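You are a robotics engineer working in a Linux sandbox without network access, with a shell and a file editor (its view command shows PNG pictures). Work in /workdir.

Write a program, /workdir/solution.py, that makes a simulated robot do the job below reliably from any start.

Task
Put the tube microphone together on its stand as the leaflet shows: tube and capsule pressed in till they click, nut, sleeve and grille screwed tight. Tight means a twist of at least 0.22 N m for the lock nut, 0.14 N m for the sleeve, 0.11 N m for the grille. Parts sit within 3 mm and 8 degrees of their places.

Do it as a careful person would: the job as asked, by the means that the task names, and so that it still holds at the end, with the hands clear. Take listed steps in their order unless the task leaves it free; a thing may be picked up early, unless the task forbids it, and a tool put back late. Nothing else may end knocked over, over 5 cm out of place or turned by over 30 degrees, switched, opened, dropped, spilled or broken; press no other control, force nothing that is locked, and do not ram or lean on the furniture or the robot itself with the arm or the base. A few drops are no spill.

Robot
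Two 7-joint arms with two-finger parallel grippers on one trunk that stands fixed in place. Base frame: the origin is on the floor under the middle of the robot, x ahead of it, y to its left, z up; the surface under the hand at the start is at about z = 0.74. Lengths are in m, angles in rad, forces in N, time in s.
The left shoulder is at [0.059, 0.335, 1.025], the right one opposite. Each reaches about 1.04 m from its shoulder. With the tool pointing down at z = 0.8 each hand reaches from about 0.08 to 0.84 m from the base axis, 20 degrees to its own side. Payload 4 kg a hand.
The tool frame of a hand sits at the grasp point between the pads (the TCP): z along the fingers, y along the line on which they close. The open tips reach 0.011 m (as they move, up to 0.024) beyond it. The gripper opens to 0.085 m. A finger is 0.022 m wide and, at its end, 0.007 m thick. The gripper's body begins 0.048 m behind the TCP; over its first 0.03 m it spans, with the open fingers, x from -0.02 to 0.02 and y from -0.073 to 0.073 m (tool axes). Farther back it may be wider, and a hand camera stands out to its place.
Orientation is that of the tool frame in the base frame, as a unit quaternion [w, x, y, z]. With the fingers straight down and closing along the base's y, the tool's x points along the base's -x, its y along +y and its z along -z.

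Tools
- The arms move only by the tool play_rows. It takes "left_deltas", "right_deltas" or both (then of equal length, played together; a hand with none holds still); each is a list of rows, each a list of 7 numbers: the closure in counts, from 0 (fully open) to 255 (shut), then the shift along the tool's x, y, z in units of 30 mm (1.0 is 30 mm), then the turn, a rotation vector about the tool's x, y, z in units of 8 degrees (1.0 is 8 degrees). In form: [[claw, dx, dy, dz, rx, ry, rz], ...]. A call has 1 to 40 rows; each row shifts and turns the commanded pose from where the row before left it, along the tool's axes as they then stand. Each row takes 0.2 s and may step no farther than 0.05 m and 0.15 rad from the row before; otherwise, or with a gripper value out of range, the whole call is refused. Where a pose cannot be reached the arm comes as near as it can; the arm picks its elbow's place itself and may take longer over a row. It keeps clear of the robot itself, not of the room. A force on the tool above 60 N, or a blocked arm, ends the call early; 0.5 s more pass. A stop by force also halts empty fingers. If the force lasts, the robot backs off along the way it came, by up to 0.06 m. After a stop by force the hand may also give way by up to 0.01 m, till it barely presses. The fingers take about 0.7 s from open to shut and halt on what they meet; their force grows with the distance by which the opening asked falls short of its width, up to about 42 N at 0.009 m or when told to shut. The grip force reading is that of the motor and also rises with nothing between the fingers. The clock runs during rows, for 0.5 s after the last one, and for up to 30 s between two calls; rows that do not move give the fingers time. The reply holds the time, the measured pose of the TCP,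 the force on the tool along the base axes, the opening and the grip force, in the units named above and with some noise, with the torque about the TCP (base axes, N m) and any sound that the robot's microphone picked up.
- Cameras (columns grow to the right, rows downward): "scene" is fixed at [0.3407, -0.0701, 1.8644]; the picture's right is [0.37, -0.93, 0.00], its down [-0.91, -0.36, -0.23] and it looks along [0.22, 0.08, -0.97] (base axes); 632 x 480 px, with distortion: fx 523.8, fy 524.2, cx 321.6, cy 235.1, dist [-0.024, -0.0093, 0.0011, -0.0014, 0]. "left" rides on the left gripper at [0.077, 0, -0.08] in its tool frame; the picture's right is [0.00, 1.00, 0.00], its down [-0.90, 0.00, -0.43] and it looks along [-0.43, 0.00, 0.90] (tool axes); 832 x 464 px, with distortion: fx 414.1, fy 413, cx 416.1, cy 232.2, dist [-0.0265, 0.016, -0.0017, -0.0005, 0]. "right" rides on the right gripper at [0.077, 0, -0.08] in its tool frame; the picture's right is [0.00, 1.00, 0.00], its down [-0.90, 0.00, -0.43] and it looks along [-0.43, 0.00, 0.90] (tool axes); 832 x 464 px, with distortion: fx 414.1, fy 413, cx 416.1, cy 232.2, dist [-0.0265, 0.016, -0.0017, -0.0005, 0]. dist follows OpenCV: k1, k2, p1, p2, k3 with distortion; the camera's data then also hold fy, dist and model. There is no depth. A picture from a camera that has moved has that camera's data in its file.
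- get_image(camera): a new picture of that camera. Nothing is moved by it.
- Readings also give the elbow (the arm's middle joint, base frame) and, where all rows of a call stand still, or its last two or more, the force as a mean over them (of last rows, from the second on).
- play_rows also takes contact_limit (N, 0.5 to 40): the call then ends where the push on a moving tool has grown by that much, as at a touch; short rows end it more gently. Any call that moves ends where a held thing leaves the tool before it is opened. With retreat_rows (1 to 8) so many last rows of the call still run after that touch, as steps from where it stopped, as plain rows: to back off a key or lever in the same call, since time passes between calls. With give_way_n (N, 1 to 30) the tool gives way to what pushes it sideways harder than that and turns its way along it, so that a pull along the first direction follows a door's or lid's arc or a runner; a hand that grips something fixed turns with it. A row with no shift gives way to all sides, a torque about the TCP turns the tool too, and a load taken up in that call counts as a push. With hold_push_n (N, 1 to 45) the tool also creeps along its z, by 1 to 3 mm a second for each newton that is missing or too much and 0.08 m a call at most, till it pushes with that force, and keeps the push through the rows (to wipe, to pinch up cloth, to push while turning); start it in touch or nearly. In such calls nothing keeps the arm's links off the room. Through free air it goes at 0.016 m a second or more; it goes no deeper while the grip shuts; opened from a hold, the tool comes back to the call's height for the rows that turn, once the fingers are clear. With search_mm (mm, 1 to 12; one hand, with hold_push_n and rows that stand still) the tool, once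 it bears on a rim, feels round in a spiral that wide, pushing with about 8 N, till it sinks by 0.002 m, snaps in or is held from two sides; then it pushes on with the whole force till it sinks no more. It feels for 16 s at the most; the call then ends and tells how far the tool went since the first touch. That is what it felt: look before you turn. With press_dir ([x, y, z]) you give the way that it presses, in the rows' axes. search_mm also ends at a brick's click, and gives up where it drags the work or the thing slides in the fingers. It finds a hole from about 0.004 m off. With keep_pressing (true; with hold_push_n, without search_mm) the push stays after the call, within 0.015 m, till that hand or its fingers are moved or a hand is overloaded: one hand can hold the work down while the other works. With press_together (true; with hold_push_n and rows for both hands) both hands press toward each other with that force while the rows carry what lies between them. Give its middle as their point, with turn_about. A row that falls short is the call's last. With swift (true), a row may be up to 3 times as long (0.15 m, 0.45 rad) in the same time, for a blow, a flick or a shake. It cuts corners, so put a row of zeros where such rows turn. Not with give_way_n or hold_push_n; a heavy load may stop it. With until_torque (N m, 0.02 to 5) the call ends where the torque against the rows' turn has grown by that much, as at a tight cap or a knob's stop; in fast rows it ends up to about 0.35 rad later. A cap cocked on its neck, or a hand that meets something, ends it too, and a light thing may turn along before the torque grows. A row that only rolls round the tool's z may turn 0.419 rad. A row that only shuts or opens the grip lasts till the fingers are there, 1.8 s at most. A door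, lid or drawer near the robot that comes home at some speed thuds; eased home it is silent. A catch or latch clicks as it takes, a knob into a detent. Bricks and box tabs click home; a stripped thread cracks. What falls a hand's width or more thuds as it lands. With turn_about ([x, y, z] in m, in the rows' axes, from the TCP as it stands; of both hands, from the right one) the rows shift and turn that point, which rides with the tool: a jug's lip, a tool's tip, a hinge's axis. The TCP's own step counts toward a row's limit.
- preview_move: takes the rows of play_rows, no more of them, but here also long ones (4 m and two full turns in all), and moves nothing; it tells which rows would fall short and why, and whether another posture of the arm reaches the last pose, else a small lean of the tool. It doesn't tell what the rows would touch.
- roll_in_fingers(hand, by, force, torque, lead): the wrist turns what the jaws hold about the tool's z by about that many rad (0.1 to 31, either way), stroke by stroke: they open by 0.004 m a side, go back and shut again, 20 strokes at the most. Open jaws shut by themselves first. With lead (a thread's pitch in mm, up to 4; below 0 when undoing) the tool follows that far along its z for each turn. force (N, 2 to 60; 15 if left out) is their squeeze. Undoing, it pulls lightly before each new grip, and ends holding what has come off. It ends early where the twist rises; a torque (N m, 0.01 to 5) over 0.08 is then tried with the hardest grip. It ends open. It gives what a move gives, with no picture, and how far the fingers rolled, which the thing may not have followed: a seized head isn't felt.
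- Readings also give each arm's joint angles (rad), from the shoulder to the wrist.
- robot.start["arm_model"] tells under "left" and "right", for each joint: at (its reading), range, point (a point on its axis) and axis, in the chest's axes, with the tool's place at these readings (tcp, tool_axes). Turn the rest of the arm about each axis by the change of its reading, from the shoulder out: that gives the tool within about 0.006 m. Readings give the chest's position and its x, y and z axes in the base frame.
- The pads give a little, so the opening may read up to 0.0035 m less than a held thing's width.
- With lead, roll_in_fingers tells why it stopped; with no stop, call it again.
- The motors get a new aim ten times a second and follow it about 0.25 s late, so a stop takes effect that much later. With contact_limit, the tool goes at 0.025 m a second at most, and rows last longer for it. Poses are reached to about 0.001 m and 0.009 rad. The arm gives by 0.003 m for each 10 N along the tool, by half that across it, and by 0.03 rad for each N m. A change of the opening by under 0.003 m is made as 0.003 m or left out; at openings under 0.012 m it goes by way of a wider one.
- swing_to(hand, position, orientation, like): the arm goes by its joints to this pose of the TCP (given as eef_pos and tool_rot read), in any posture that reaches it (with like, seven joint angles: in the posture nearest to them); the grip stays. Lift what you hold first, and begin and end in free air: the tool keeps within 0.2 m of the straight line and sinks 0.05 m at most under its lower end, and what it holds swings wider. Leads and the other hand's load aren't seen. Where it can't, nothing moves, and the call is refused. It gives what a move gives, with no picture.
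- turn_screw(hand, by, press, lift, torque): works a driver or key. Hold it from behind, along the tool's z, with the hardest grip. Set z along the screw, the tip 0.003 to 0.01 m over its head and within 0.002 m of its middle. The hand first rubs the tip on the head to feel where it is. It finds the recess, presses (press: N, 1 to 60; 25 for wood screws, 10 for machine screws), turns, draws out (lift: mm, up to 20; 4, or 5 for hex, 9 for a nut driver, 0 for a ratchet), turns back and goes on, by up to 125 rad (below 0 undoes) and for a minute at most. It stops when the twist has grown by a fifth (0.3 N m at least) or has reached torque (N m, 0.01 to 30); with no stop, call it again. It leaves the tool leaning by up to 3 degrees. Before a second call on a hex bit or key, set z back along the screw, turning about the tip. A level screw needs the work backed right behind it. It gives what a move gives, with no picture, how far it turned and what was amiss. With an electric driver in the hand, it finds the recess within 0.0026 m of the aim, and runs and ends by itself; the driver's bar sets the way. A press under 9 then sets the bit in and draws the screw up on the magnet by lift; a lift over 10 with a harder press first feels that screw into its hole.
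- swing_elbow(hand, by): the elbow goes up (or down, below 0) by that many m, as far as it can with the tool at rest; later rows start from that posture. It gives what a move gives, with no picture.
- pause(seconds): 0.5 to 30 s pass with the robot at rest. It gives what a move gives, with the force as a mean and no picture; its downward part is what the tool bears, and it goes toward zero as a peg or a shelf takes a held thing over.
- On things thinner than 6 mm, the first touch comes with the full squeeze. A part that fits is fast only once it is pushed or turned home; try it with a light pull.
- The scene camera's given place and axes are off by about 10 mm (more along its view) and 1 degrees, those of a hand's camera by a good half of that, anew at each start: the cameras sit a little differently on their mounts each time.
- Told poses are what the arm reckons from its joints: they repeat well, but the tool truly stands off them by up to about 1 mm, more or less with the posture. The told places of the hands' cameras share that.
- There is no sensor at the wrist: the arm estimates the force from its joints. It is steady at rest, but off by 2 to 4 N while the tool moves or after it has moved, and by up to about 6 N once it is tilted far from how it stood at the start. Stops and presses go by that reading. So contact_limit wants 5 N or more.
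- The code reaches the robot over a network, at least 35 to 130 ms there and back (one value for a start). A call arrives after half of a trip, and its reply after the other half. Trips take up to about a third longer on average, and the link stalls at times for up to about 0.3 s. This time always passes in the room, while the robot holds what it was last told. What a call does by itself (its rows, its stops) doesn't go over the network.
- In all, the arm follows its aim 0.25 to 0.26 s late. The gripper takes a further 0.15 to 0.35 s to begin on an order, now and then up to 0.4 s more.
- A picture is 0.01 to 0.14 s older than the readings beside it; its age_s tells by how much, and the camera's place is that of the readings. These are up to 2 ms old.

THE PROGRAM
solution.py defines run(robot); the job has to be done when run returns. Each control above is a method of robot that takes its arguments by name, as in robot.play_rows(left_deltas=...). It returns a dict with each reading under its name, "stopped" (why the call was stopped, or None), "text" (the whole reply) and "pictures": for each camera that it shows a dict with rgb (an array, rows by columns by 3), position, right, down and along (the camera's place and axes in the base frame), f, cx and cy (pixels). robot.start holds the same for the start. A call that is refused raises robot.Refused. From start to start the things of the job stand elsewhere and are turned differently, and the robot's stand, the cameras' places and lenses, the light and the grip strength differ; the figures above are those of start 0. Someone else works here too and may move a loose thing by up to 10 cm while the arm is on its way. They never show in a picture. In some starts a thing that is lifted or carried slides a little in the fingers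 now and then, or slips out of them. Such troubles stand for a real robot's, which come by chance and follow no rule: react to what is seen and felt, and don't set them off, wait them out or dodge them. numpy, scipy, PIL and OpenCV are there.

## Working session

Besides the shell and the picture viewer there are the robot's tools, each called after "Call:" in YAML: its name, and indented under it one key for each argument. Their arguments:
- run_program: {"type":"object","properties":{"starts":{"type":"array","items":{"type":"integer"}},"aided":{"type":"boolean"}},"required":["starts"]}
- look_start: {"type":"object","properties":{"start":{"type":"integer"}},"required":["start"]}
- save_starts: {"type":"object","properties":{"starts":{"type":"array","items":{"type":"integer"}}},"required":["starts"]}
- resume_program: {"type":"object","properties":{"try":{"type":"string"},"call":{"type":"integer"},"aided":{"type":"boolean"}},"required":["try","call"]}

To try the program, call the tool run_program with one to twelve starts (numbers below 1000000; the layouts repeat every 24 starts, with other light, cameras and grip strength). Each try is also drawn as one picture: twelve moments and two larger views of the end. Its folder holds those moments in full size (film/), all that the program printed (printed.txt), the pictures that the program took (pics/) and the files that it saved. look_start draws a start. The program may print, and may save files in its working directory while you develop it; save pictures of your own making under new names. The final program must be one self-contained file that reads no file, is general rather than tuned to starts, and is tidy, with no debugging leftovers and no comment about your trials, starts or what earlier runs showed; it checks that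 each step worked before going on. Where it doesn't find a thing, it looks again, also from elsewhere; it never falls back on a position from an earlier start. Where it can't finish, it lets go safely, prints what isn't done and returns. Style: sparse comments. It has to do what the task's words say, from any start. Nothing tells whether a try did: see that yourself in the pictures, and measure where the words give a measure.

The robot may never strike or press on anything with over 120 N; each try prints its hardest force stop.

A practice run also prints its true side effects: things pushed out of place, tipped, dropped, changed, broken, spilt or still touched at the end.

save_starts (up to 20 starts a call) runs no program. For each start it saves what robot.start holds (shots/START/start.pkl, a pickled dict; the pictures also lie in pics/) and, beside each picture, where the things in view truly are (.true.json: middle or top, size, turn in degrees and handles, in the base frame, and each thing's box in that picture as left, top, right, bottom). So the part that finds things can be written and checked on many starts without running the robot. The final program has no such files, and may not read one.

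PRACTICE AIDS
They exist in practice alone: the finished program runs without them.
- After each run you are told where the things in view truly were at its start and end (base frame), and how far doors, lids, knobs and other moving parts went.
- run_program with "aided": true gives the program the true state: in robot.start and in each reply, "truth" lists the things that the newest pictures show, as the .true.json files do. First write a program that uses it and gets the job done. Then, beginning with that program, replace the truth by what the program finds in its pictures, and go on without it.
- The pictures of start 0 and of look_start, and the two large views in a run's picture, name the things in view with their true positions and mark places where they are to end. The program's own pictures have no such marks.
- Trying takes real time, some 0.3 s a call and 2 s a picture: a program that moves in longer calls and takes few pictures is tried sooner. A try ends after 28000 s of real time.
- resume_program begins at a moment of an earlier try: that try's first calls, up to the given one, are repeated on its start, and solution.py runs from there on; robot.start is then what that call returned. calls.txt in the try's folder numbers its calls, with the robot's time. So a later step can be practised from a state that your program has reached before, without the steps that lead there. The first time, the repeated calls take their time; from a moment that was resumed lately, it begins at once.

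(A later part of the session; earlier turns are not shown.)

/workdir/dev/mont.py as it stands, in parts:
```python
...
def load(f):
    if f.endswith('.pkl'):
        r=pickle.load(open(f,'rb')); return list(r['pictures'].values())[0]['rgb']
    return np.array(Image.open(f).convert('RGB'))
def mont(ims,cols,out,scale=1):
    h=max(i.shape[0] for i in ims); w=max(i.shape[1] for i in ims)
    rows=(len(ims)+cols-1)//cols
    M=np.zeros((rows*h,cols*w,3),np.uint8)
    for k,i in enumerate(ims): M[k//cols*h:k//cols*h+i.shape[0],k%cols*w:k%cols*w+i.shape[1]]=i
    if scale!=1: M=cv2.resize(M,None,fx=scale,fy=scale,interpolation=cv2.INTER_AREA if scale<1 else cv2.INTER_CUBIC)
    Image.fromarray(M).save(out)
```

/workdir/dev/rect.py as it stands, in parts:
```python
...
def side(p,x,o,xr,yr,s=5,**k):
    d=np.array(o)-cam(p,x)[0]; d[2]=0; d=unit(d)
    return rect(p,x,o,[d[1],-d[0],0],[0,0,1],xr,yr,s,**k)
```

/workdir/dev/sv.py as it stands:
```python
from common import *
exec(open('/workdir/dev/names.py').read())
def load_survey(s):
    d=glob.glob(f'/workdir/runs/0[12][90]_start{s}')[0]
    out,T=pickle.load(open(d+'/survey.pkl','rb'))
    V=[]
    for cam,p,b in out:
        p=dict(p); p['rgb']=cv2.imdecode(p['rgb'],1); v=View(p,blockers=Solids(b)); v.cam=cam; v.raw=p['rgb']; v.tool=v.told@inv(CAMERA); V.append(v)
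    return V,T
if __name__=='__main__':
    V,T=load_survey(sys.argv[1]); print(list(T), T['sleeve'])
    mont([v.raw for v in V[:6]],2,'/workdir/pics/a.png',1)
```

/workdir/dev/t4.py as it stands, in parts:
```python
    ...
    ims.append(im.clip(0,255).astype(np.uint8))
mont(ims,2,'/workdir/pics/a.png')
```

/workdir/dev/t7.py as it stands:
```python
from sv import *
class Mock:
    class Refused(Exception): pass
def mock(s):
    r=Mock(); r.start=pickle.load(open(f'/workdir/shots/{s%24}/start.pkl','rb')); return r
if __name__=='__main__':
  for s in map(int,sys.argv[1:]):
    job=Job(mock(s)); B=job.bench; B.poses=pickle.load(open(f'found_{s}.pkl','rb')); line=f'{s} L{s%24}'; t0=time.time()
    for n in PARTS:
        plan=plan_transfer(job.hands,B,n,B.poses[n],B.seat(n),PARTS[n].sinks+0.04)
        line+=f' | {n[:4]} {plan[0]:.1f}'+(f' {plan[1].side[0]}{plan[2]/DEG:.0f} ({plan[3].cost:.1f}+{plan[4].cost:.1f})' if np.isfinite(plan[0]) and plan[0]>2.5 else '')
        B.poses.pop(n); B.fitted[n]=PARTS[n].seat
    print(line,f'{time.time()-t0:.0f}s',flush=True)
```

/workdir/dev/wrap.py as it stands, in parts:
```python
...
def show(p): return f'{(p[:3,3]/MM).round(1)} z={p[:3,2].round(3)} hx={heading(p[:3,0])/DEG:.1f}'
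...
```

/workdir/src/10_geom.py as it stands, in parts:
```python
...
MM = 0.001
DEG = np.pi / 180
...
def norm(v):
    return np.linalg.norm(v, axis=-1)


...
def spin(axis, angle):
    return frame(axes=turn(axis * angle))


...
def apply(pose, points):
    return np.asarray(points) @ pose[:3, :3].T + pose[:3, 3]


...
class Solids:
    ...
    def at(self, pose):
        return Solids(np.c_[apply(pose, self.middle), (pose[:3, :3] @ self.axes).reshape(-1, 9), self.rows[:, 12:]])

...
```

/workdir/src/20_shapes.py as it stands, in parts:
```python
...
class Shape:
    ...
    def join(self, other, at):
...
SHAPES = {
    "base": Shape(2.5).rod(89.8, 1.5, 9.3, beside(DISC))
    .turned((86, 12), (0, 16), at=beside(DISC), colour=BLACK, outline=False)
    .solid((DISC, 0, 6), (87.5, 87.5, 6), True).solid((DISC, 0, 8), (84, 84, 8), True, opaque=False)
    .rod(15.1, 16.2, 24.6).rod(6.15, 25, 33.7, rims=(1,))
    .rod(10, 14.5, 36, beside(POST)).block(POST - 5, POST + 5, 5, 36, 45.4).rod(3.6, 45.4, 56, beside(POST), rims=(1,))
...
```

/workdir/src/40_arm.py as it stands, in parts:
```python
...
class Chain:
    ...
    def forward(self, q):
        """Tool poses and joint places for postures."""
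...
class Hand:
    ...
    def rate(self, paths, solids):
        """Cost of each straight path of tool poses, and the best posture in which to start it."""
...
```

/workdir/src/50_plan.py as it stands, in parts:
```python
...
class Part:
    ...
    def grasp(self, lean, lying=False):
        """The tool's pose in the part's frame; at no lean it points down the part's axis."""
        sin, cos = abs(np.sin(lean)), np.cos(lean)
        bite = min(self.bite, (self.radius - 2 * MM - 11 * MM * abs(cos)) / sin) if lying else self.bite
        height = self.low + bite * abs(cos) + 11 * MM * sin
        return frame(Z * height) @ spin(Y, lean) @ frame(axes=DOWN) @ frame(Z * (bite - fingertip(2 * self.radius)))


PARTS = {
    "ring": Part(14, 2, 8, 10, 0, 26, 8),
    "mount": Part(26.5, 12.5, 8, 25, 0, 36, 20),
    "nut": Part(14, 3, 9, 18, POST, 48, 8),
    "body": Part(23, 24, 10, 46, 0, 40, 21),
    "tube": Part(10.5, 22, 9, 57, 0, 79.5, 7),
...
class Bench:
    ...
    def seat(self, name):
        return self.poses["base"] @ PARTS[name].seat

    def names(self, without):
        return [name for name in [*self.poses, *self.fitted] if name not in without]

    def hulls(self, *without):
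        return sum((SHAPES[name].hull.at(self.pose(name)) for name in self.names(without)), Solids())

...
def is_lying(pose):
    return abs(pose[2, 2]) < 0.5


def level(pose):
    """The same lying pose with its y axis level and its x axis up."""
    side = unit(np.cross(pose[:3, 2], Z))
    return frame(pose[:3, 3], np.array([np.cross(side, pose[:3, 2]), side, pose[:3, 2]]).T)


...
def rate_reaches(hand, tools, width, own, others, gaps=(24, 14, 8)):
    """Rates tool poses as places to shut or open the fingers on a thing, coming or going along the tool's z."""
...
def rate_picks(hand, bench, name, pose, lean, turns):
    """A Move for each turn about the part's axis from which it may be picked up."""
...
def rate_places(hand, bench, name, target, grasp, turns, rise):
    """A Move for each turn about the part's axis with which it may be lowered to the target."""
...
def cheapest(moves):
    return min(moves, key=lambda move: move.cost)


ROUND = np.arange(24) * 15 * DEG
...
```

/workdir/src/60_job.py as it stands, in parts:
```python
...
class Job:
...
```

```bash
cd /workdir/dev && cat > t8.py <<'E'
from t7 import *
def sketch(B,centre,r=0.13,size=440,extra=()):
    im=np.full((size,size,3),235,np.uint8); f=lambda p: np.c_[(centre[1]-p[:,1])/r*size/2+size/2,(centre[0]-p[:,0])/r*size/2+size/2]
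    for k,n in enumerate(B.names(())):
        s=SHAPES[n]; p=apply(B.pose(n),np.vstack([s.edges,s.skin])[:,:3])
        for u,z in zip(f(p),p[:,2]):
            if 0<=u[0]<size and 0<=u[1]<size: im[int(u[1]),int(u[0])]=(0,0,0) if z<0.80 else (200,0,200)
        if n in PARTS:
            a,b=f(apply(B.pose(n),[[0,0,0],[0,0,PARTS[n].length]])); cv2.arrowedLine(im,tuple(a.astype(int)),tuple(b.astype(int)),(255,0,0),1)
    return im
if __name__=='__main__':
  ims=[]
  for s,name in ((102,'capsule'),(110,'capsule'),(116,'capsule'),(121,'capsule'),(106,'tube'),(112,'tube'),(103,'tube'),(119,'tube'),(108,'sleeve'),(101,'sleeve'),(104,'filter'),(101,'filter')):
    job=Job(mock(s)); B=job.bench; B.poses=pickle.load(open(f'found_{s}.pkl','rb'))
    for n in PARTS:
        if n==name: break
        B.poses.pop(n); B.fitted[n]=PARTS[n].seat
    pose=B.poses[name]; lying=is_lying(pose); print(s,name,pose[:2,3].round(3))
    for hand in job.hands:
        row=''
        for lean in np.array([-120,-105,-90,-75,-60,-45,45,60,75,90,105,120])*DEG:
            picks=rate_picks(hand,B,name,level(pose),lean,[0 if lean>0 else np.pi]) if lying else rate_picks(hand,B,name,pose,lean,ROUND)
            places=rate_places(hand,B,name,B.seat(name),PARTS[name].grasp(lean,lying),ROUND,PARTS[name].sinks+0.04)
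            row+=f' {lean/DEG:.0f}:{cheapest(picks).cost:.1f}/{cheapest(places).cost:.1f}'
        print('  ',hand.side[0],row.replace('inf','-'))
    im=sketch(B,pose[:3,3] if name!='filter' else B.seat(name)[:3,3],0.13 if name!='filter' else 0.35); cv2.putText(im,f'{s} {name}',(4,18),0,0.6,(0,120,0),2); im[:,0]=0; im[0]=0; ims.append(im)
  mont(ims,4,'/workdir/pics/a.png')
E
python3 t8.py
```

```text
102 capsule [ 0.789 -0.093]
   l  -120:-/- -105:-/- -90:-/1.1 -75:-/0.9 -60:-/0.7 -45:-/0.6 45:-/0.6 60:-/0.6 75:-/0.8 90:-/1.0 105:-/- 120:-/-
   r  -120:-/- -105:-/- -90:-/1.1 -75:-/0.8 -60:-/0.6 -45:-/0.6 45:-/0.6 60:-/0.6 75:-/1.0 90:-/1.2 105:1.2/- 120:-/-
110 capsule [ 0.699 -0.136]
   l  -120:-/- -105:-/- -90:-/1.2 -75:-/0.9 -60:-/0.7 -45:-/0.6 45:-/0.6 60:-/0.6 75:-/0.7 90:-/1.0 105:-/- 120:-/-
   r  -120:-/- -105:-/- -90:-/1.1 -75:-/0.9 -60:-/0.7 -45:-/0.6 45:-/0.6 60:-/0.6 75:-/0.8 90:-/1.0 105:-/- 120:-/-
116 capsule [ 0.692 -0.035]
   l  -120:-/- -105:-/- -90:-/1.2 -75:-/0.9 -60:-/0.7 -45:-/0.7 45:-/0.5 60:-/0.6 75:-/0.8 90:-/1.0 105:-/- 120:-/-
   r  -120:-/- -105:-/- -90:-/1.1 -75:-/0.9 -60:-/0.7 -45:-/0.6 45:-/0.6 60:-/0.6 75:-/0.8 90:-/1.0 105:-/- 120:-/-
121 capsule [ 0.678 -0.13 ]
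   l  -120:-/- -105:-/- -90:-/1.2 -75:-/0.9 -60:-/0.7 -45:-/0.6 45:-/0.6 60:-/0.6 75:-/0.8 90:-/1.0 105:-/- 120:-/-
   r  -120:-/- -105:-/- -90:-/1.1 -75:-/0.9 -60:-/0.7 -45:-/0.6 45:-/0.6 60:-/0.6 75:-/0.8 90:-/1.2 105:-/- 120:-/-
106 tube [ 0.592 -0.306]
   l  -120:-/- -105:-/- -90:-/- -75:-/0.4 -60:-/0.4 -45:-/0.3 45:-/0.3 60:-/0.3 75:-/0.3 90:-/0.7 105:-/- 120:-/-
   r  -120:0.5/- -105:0.5/- -90:0.5/- -75:-/0.5 -60:-/0.4 -45:-/0.4 45:-/0.4 60:-/0.4 75:-/0.5 90:-/1.0 105:0.6/- 120:0.3/-
112 tube [ 0.632 -0.237]
   l  -120:-/- -105:-/- -90:-/- -75:-/0.5 -60:-/0.4 -45:-/0.4 45:-/0.3 60:-/0.3 75:-/0.3 90:-/0.8 105:-/- 120:-/-
   r  -120:-/- -105:-/- -90:-/- -75:-/0.5 -60:-/0.5 -45:-/0.4 45:-/0.4 60:-/0.3 75:-/0.3 90:-/0.8 105:-/- 120:-/-
103 tube [ 0.682 -0.097]
   l  -120:-/- -105:-/- -90:-/- -75:-/0.5 -60:-/0.4 -45:-/0.4 45:-/0.3 60:-/0.3 75:-/0.3 90:-/0.7 105:-/- 120:-/-
   r  -120:-/- -105:-/- -90:-/- -75:-/0.4 -60:-/0.4 -45:-/0.4 45:-/0.3 60:-/0.3 75:-/0.3 90:-/0.7 105:-/- 120:-/-
119 tube [ 0.575 -0.11 ]
   l  -120:-/- -105:2.1/- -90:-/- -75:-/0.4 -60:-/0.4 -45:-/0.3 45:-/0.3 60:-/0.3 75:-/0.3 90:-/0.7 105:-/- 120:-/-
   r  -120:-/- -105:2.2/- -90:-/- -75:-/0.4 -60:-/0.4 -45:-/0.3 45:-/0.3 60:-/0.4 75:-/0.5 90:-/1.0 105:-/- 120:-/-
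108 sleeve [ 0.843 -0.23 ]
   l  -120:-/- -105:-/- -90:-/2.5 -75:-/0.5 -60:-/0.5 -45:-/0.5 45:-/0.4 60:-/0.4 75:-/0.4 90:-/0.5 105:-/- 120:-/-
   r  -120:-/- -105:-/- -90:-/- -75:-/0.5 -60:-/0.5 -45:-/0.5 45:-/0.5 60:-/0.5 75:-/0.5 90:-/0.7 105:-/- 120:-/-
101 sleeve [0.658 0.009]
   l  -120:2.4/- -105:0.3/- -90:-/- -75:-/0.5 -60:-/0.5 -45:-/0.5 45:-/0.4 60:-/0.4 75:-/0.4 90:-/0.5 105:0.4/- 120:0.5/-
   r  -120:2.4/- -105:0.3/- -90:-/- -75:-/0.5 -60:-/0.5 -45:-/0.5 45:-/0.5 60:-/0.5 75:-/0.4 90:-/0.6 105:0.5/- 120:0.5/-
104 filter [ 0.79  -0.154]
   l  -120:-/- -105:-/- -90:-/- -75:0.6/0.6 -60:0.5/0.7 -45:1.6/- 45:-/- 60:0.6/- 75:0.6/0.4 90:1.5/1.0 105:-/- 120:-/-
   r  -120:-/- -105:-/- -90:-/- -75:0.4/0.5 -60:0.5/0.7 -45:0.7/- 45:-/- 60:0.5/- 75:0.5/0.3 90:1.2/1.4 105:-/- 120:-/-
101 filter [ 0.861 -0.139]
   l  -120:-/- -105:-/- -90:-/- -75:0.6/2.0 -60:0.6/1.6 -45:4.2/- 45:-/- 60:0.6/- 75:0.6/1.8 90:1.5/- 105:-/- 120:-/-
   r  -120:-/- -105:-/- -90:-/- -75:0.4/- -60:0.4/- -45:0.6/- 45:-/- 60:0.5/- 75:0.4/- 90:1.2/- 105:-/- 120:-/-
```

View /workdir/pics/a.png

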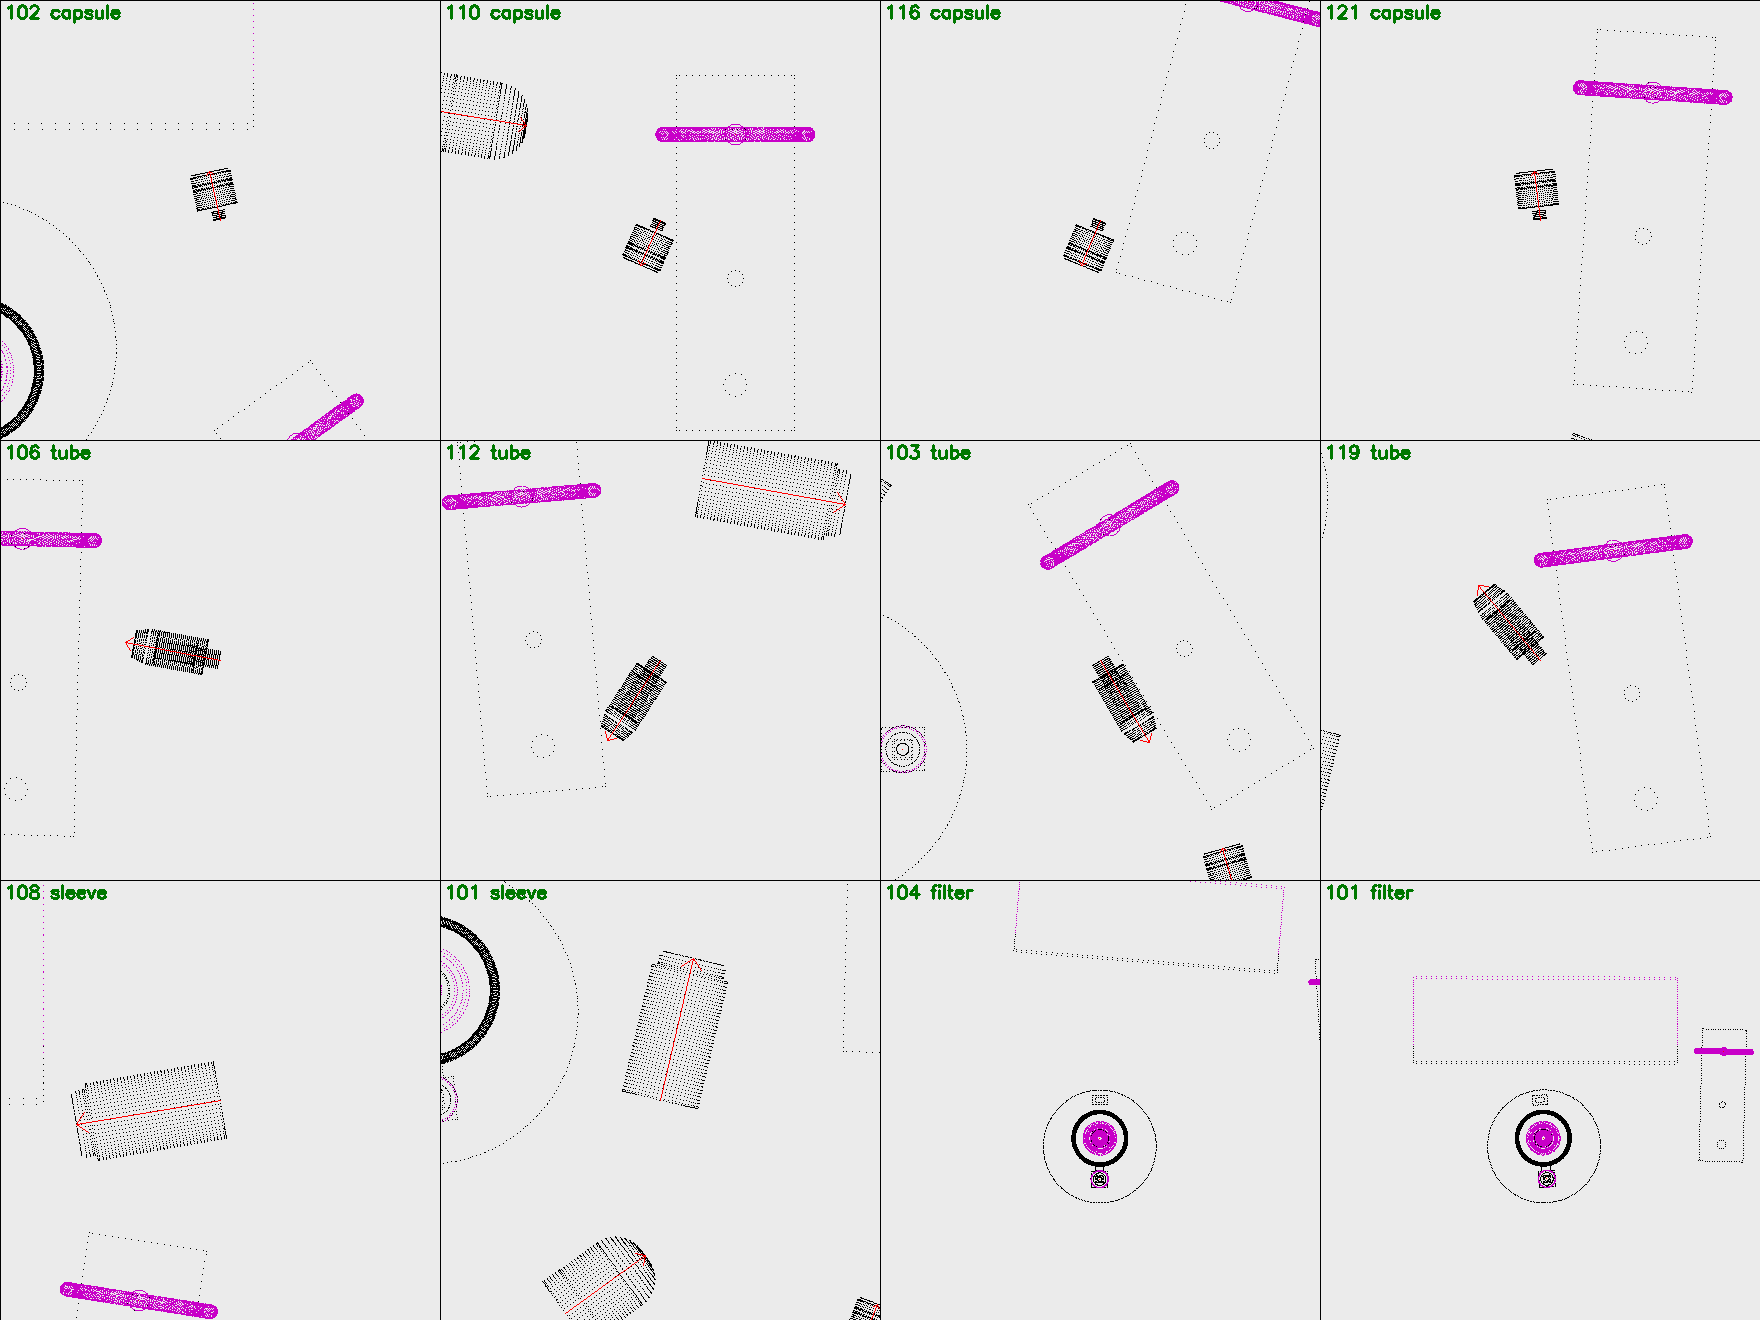

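```bash
cd /workdir/dev && cat > t9.py <<'E'
from t7 import *
for s in (104,101,121):
    name='filter'
    job=Job(mock(s)); B=job.bench; B.poses=pickle.load(open(f'found_{s}.pkl','rb'))
    for n in PARTS:
        if n==name: break
        B.poses.pop(n); B.fitted[n]=PARTS[n].seat
    pose=B.poses[name]; print(s,show(pose),show(B.seat(name)))
    ch=lambda M:''.join('.' if not np.isfinite(m.cost) else str(min(9,int(m.cost))) for m in M)
    R=np.arange(48)*7.5*DEG
    for low in (80,62):
      PARTS[name].low=low*MM
      for hand in job.hands[1:] if s!=104 else job.hands:
        for lean in np.array([-90,-75,-60,60,75,90])*DEG:
            picks=rate_picks(hand,B,name,pose,lean,R)
            places=rate_places(hand,B,name,B.seat(name),PARTS[name].grasp(lean,False),R,PARTS[name].sinks+0.02)
            if 0 or np.isfinite(cheapest(places).cost) or 1: print(low,hand.side[0],f'{lean/DEG:4.0f}',ch(picks),' ',ch(places))
      hand=job.hands[0]
      if s!=104:
        for lean in np.array([-75,-60,75])*DEG:
            picks=rate_picks(hand,B,name,pose,lean,R)
            places=rate_places(hand,B,name,B.seat(name),PARTS[name].grasp(lean,False),R,PARTS[name].sinks+0.02)
            print(low,hand.side[0],f'{lean/DEG:4.0f}',ch(picks),' ',ch(places))
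E
python3 t9.py
```

```text
104 [ 789.64 -153.98  745.21] z=[ 0. -0.  1.] hx=3.5 [599.44 225.27 757.1 ] z=[0. 0. 1.] hx=179.8
80 l  -90 ................................................   ................................................
80 l  -75 01...................................11...000000   ..........1001.....................1............
80 l  -60 01...................................10001111000   .........20003.....................31...........
80 l   60 .................211100001......................   ................................................
80 l   75 .............11...00000001......................   ...........2......................0001..........
80 l   90 ..................11111112......................   ..................................3111..........
80 r  -90 ................................................   ................................................
80 r  -75 0000000011................................000000   ...................................10001........
80 r  -60 000000010002............................10000000   ...................................30002........
80 r   60 .................211100000000012................   ................................................
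80 r   75 ..................0000000000000001..............   ...........10001................................
80 r   90 ..................111111111111111...............   ...........1111.................................
62 l  -90 ................................................   ................................................
62 l  -75 ................................................   ..........1001.....................1............
62 l  -60 01...................................10000000000   .........10003.....................31...........
62 l   60 ...................1000001......................   ................................................
62 l   75 .............3....10000001......................   ...........2......................1111..........
62 l   90 ................................................   ..................................3111..........
62 r  -90 ................................................   ................................................
62 r  -75 ................................................   ...................................10001........
62 r  -60 000000000002............................10000000   ...................................30001........
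62 r   60 ...................10000000001..................   ................................................
62 r   75 ..................0000000000000001..............   ...........11111................................
62 r   90 ................................................   ...........2....................................
101 [ 860.77 -139.22  744.34] z=[-0.  0.  1.] hx=-1.5 [783.62 153.31 758.  ] z=[ 0. -0.  1.] hx=-175.0
80 r  -90 ................................................   ................................................
80 r  -75 00000000013...............................300000   ................................................
80 r  -60 00000001002...............................210000   ................................................
80 r   60 ..................31100000000012................   ................................................
80 r   75 ..................30000000000000003.............   ................................................
80 r   90 ...................211111111111111..............   ................................................
80 l  -75 01........................................100000   ............21..................................
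80 l  -60 12.......................................1111000   ............13..................................
80 l   75 ..................10000001......................   ....................................11..........
62 r  -90 ................................................   ................................................
62 r  -75 ................................................   ................................................
62 r  -60 00000000002...............................200000   ................................................
62 r   60 ...................20000000001..................   ................................................
62 r   75 ..................30000000000000014.............   ................................................
62 r   90 ................................................   ................................................
62 l  -75 ................................................   ............21..................................
62 l  -60 12.......................................3000000   ............13..................................
62 l   75 ..................10000001......................   ....................................31..........
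121 [ 752.83 -196.83  744.32] z=[ 0. -0.  1.] hx=-3.9 [767.79 126.77 757.29] z=[0. 0. 1.] hx=171.1
80 r  -90 ................................................   ................................................
80 r  -75 011100001...............................20000000   ...................................101..........
80 r  -60 0000110100001...........................10000000   ...................................312..........
80 r   60 .................211100000001112................   ................................................
80 r   75 ................20000000000000001...............   ...........101..................................
80 r   90 .................111111111211111................   ...........11...................................
80 l  -75 001.....................................10000000   ................................................
80 l  -60 001..................................21101111000   .............5..................................
80 l   75 ................10000000001.....................   ................................................
62 r  -90 ................................................   ................................................
62 r  -75 ................................................   ...................................102..........
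62 r  -60 0000000000011...........................00000000   ...................................312..........
62 r   60 ...................10000000001..................   ................................................
62 r   75 ................20000000000000001...............   ...........113..................................
62 r   90 ................................................   ................................................
62 l  -75 ................................................   ................................................
62 l  -60 001....................................100000000   .............5..................................
62 l   75 ................10000000001.....................   ................................................
```

```bash
cd /workdir/dev && cat > t9.py <<'E'
from t7 import *
s=101; name='filter'
job=Job(mock(s)); B=job.bench; B.poses=pickle.load(open(f'found_{s}.pkl','rb'))
h=job.hands[1]; print(h.chain.limits, h.chain.wrist, h.chain.shoulder)
for q4 in (0,.13,.2,.3,.4,.5,.7,.9):
    J=h.chain.forward(np.array([0,0,0,q4,0,0,0.]))[1]; print(q4,round(norm(J[5]-h.chain.shoulder),4),end='; ')
for n in PARTS:
    if n==name: break
    B.poses.pop(n); B.fitted[n]=PARTS[n].seat
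pose=B.poses[name]
ch=lambda M:''.join('.' if not np.isfinite(m) else str(min(9,int(m))) for m in M)
R=np.arange(55,106,2.5)*DEG
print()
for bite in (12,6):
  for low in (80,66,90):
    PARTS[name].low=low*MM; PARTS[name].bite=bite*MM
    for hand in job.hands[1:]:
      for lean in np.array([-85,-75,-65,65,75,85])*DEG:
        RR=R if lean<0 else R+np.pi
        picks=rate_picks(hand,B,name,pose,lean,RR); g=PARTS[name].grasp(lean,False)
        places=rate_places(hand,B,name,B.seat(name),g,RR+np.pi,PARTS[name].sinks+0.02)
        tools=np.array([B.seat(name)@spin(Z,a+np.pi)@g for a in RR])
        c1=rate_reaches(hand,tools,0.012,SHAPES[name].hull.at(B.seat(name)),B.hulls(name),(14,8))[0]; c2=hand.rate(tools[:,None],B.hulls(name))[0]
        print(bite,low,hand.side[0],f'{lean/DEG:4.0f}',ch([m.cost for m in picks]),' ',ch([m.cost for m in places]),' clear',ch(c1),' arm',ch(c2))
E
python3 t9.py
```

```text
[[-3.0543  3.0543]
 [-2.1991  2.1991]
 [-3.0543  3.0543]
 [ 0.0349  2.5307]
 [-3.0543  3.0543]
 [-2.042   2.042 ]
 [-3.0543  3.0543]] [ 0.0001  0.0002 -0.3095] [ 0.0603 -0.33    1.0249]
0 0.7352; 0.13 0.7337; 0.2 0.7316; 0.3 0.7271; 0.4 0.7208; 0.5 0.7128; 0.7 0.6916; 0.9 0.6636; 
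12 80 r  -85 .....................   .........44..........  clear .........211111......  arm 00000000112..........
12 80 r  -75 000001123............   .........54..........  clear .........21000001....  arm 00000000011..........
12 80 r  -65 000000112............   ..........5..........  clear ..........210000000..  arm 00000000012..........
12 80 r   65 001112234............   .....................  clear ....................2  arm 00000000012..........
12 80 r   75 000000123............   .........54..........  clear .........210000000001  arm 00000000011..........
12 80 r   85 00000122.............   .........44..........  clear .........210000000...  arm 00000000112..........
12 66 r  -85 .....................   .....................  clear .....................  arm 00000001123..........
12 66 r  -75 .....................   .........54..........  clear .........2100000.....  arm 00000000012..........
12 66 r  -65 000000112............   ..........6..........  clear ..........21000000...  arm 00000000112..........
12 66 r   65 23...................   .....................  clear .....................  arm 00000000012..........
12 66 r   75 000001124............   .........54..........  clear .........21000000000.  arm 00000000012..........
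12 66 r   85 00001123.............   .........45..........  clear .........210000001...  arm 00000001123..........
12 90 r  -85 .....................   .........44..........  clear .........210000......  arm 00000000012..........
12 90 r  -75 000001123............   .........54..........  clear .........21000000....  arm 00000000011..........
12 90 r  -65 222111112............   ..........5..........  clear ..........2100000002.  arm 00000000012..........
12 90 r   65 221111112............   ..........5..........  clear ..........21000000000  arm 00000000011..........
12 90 r   75 000000113............   .........54..........  clear .........210000000000  arm 00000000011..........
12 90 r   85 00000112.............   .........43..........  clear .........2100000000..  arm 00000000012..........
6 80 r  -85 .....................   .......3223..........  clear .......21111111......  arm 00000000112..........
6 80 r  -75 000001123............   ........322..........  clear ........100000001....  arm 00000000011..........
6 80 r  -65 000000012............   ........533..........  clear ........21000000000..  arm 00000000011..........
6 80 r   65 000000112............   ........533..........  clear ........2111111111100  arm 00000000011..........
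6 80 r   75 000001123............   ........322..........  clear ........1000000000002  arm 00000000011..........
6 80 r   85 00001122.............   .......3212..........  clear .......21000000000...  arm 00000000112..........
6 66 r  -85 .....................   .....................  clear .....................  arm 00000001123..........
6 66 r  -75 .....................   ........322..........  clear ........10000000.....  arm 00000000011..........
6 66 r  -65 000000112............   ........533..........  clear ........2100000000...  arm 00000000012..........
6 66 r   65 01122................   .....................  clear .....................  arm 00000000011..........
6 66 r   75 000001123............   ........322..........  clear ........100000000001.  arm 00000000011..........
6 66 r   85 00001123.............   .......4223..........  clear .......21000000001...  arm 00000001113..........
6 90 r  -85 .....................   .......3212..........  clear .......21000000......  arm 00000000012..........
6 90 r  -75 000001123............   ........3224.........  clear ........100000000....  arm 000000000113.........
6 90 r  -65 111100112............   ........533..........  clear ........21000000000..  arm 00000000011..........
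6 90 r   65 111100011............   ........533..........  clear ........2100000000000  arm 00000000011..........
6 90 r   75 000001123............   ........3224.........  clear ........1000000000000  arm 000000000113.........
6 90 r   85 00000122.............   .......3212..........  clear .......210000000000..  arm 00000000012..........
```

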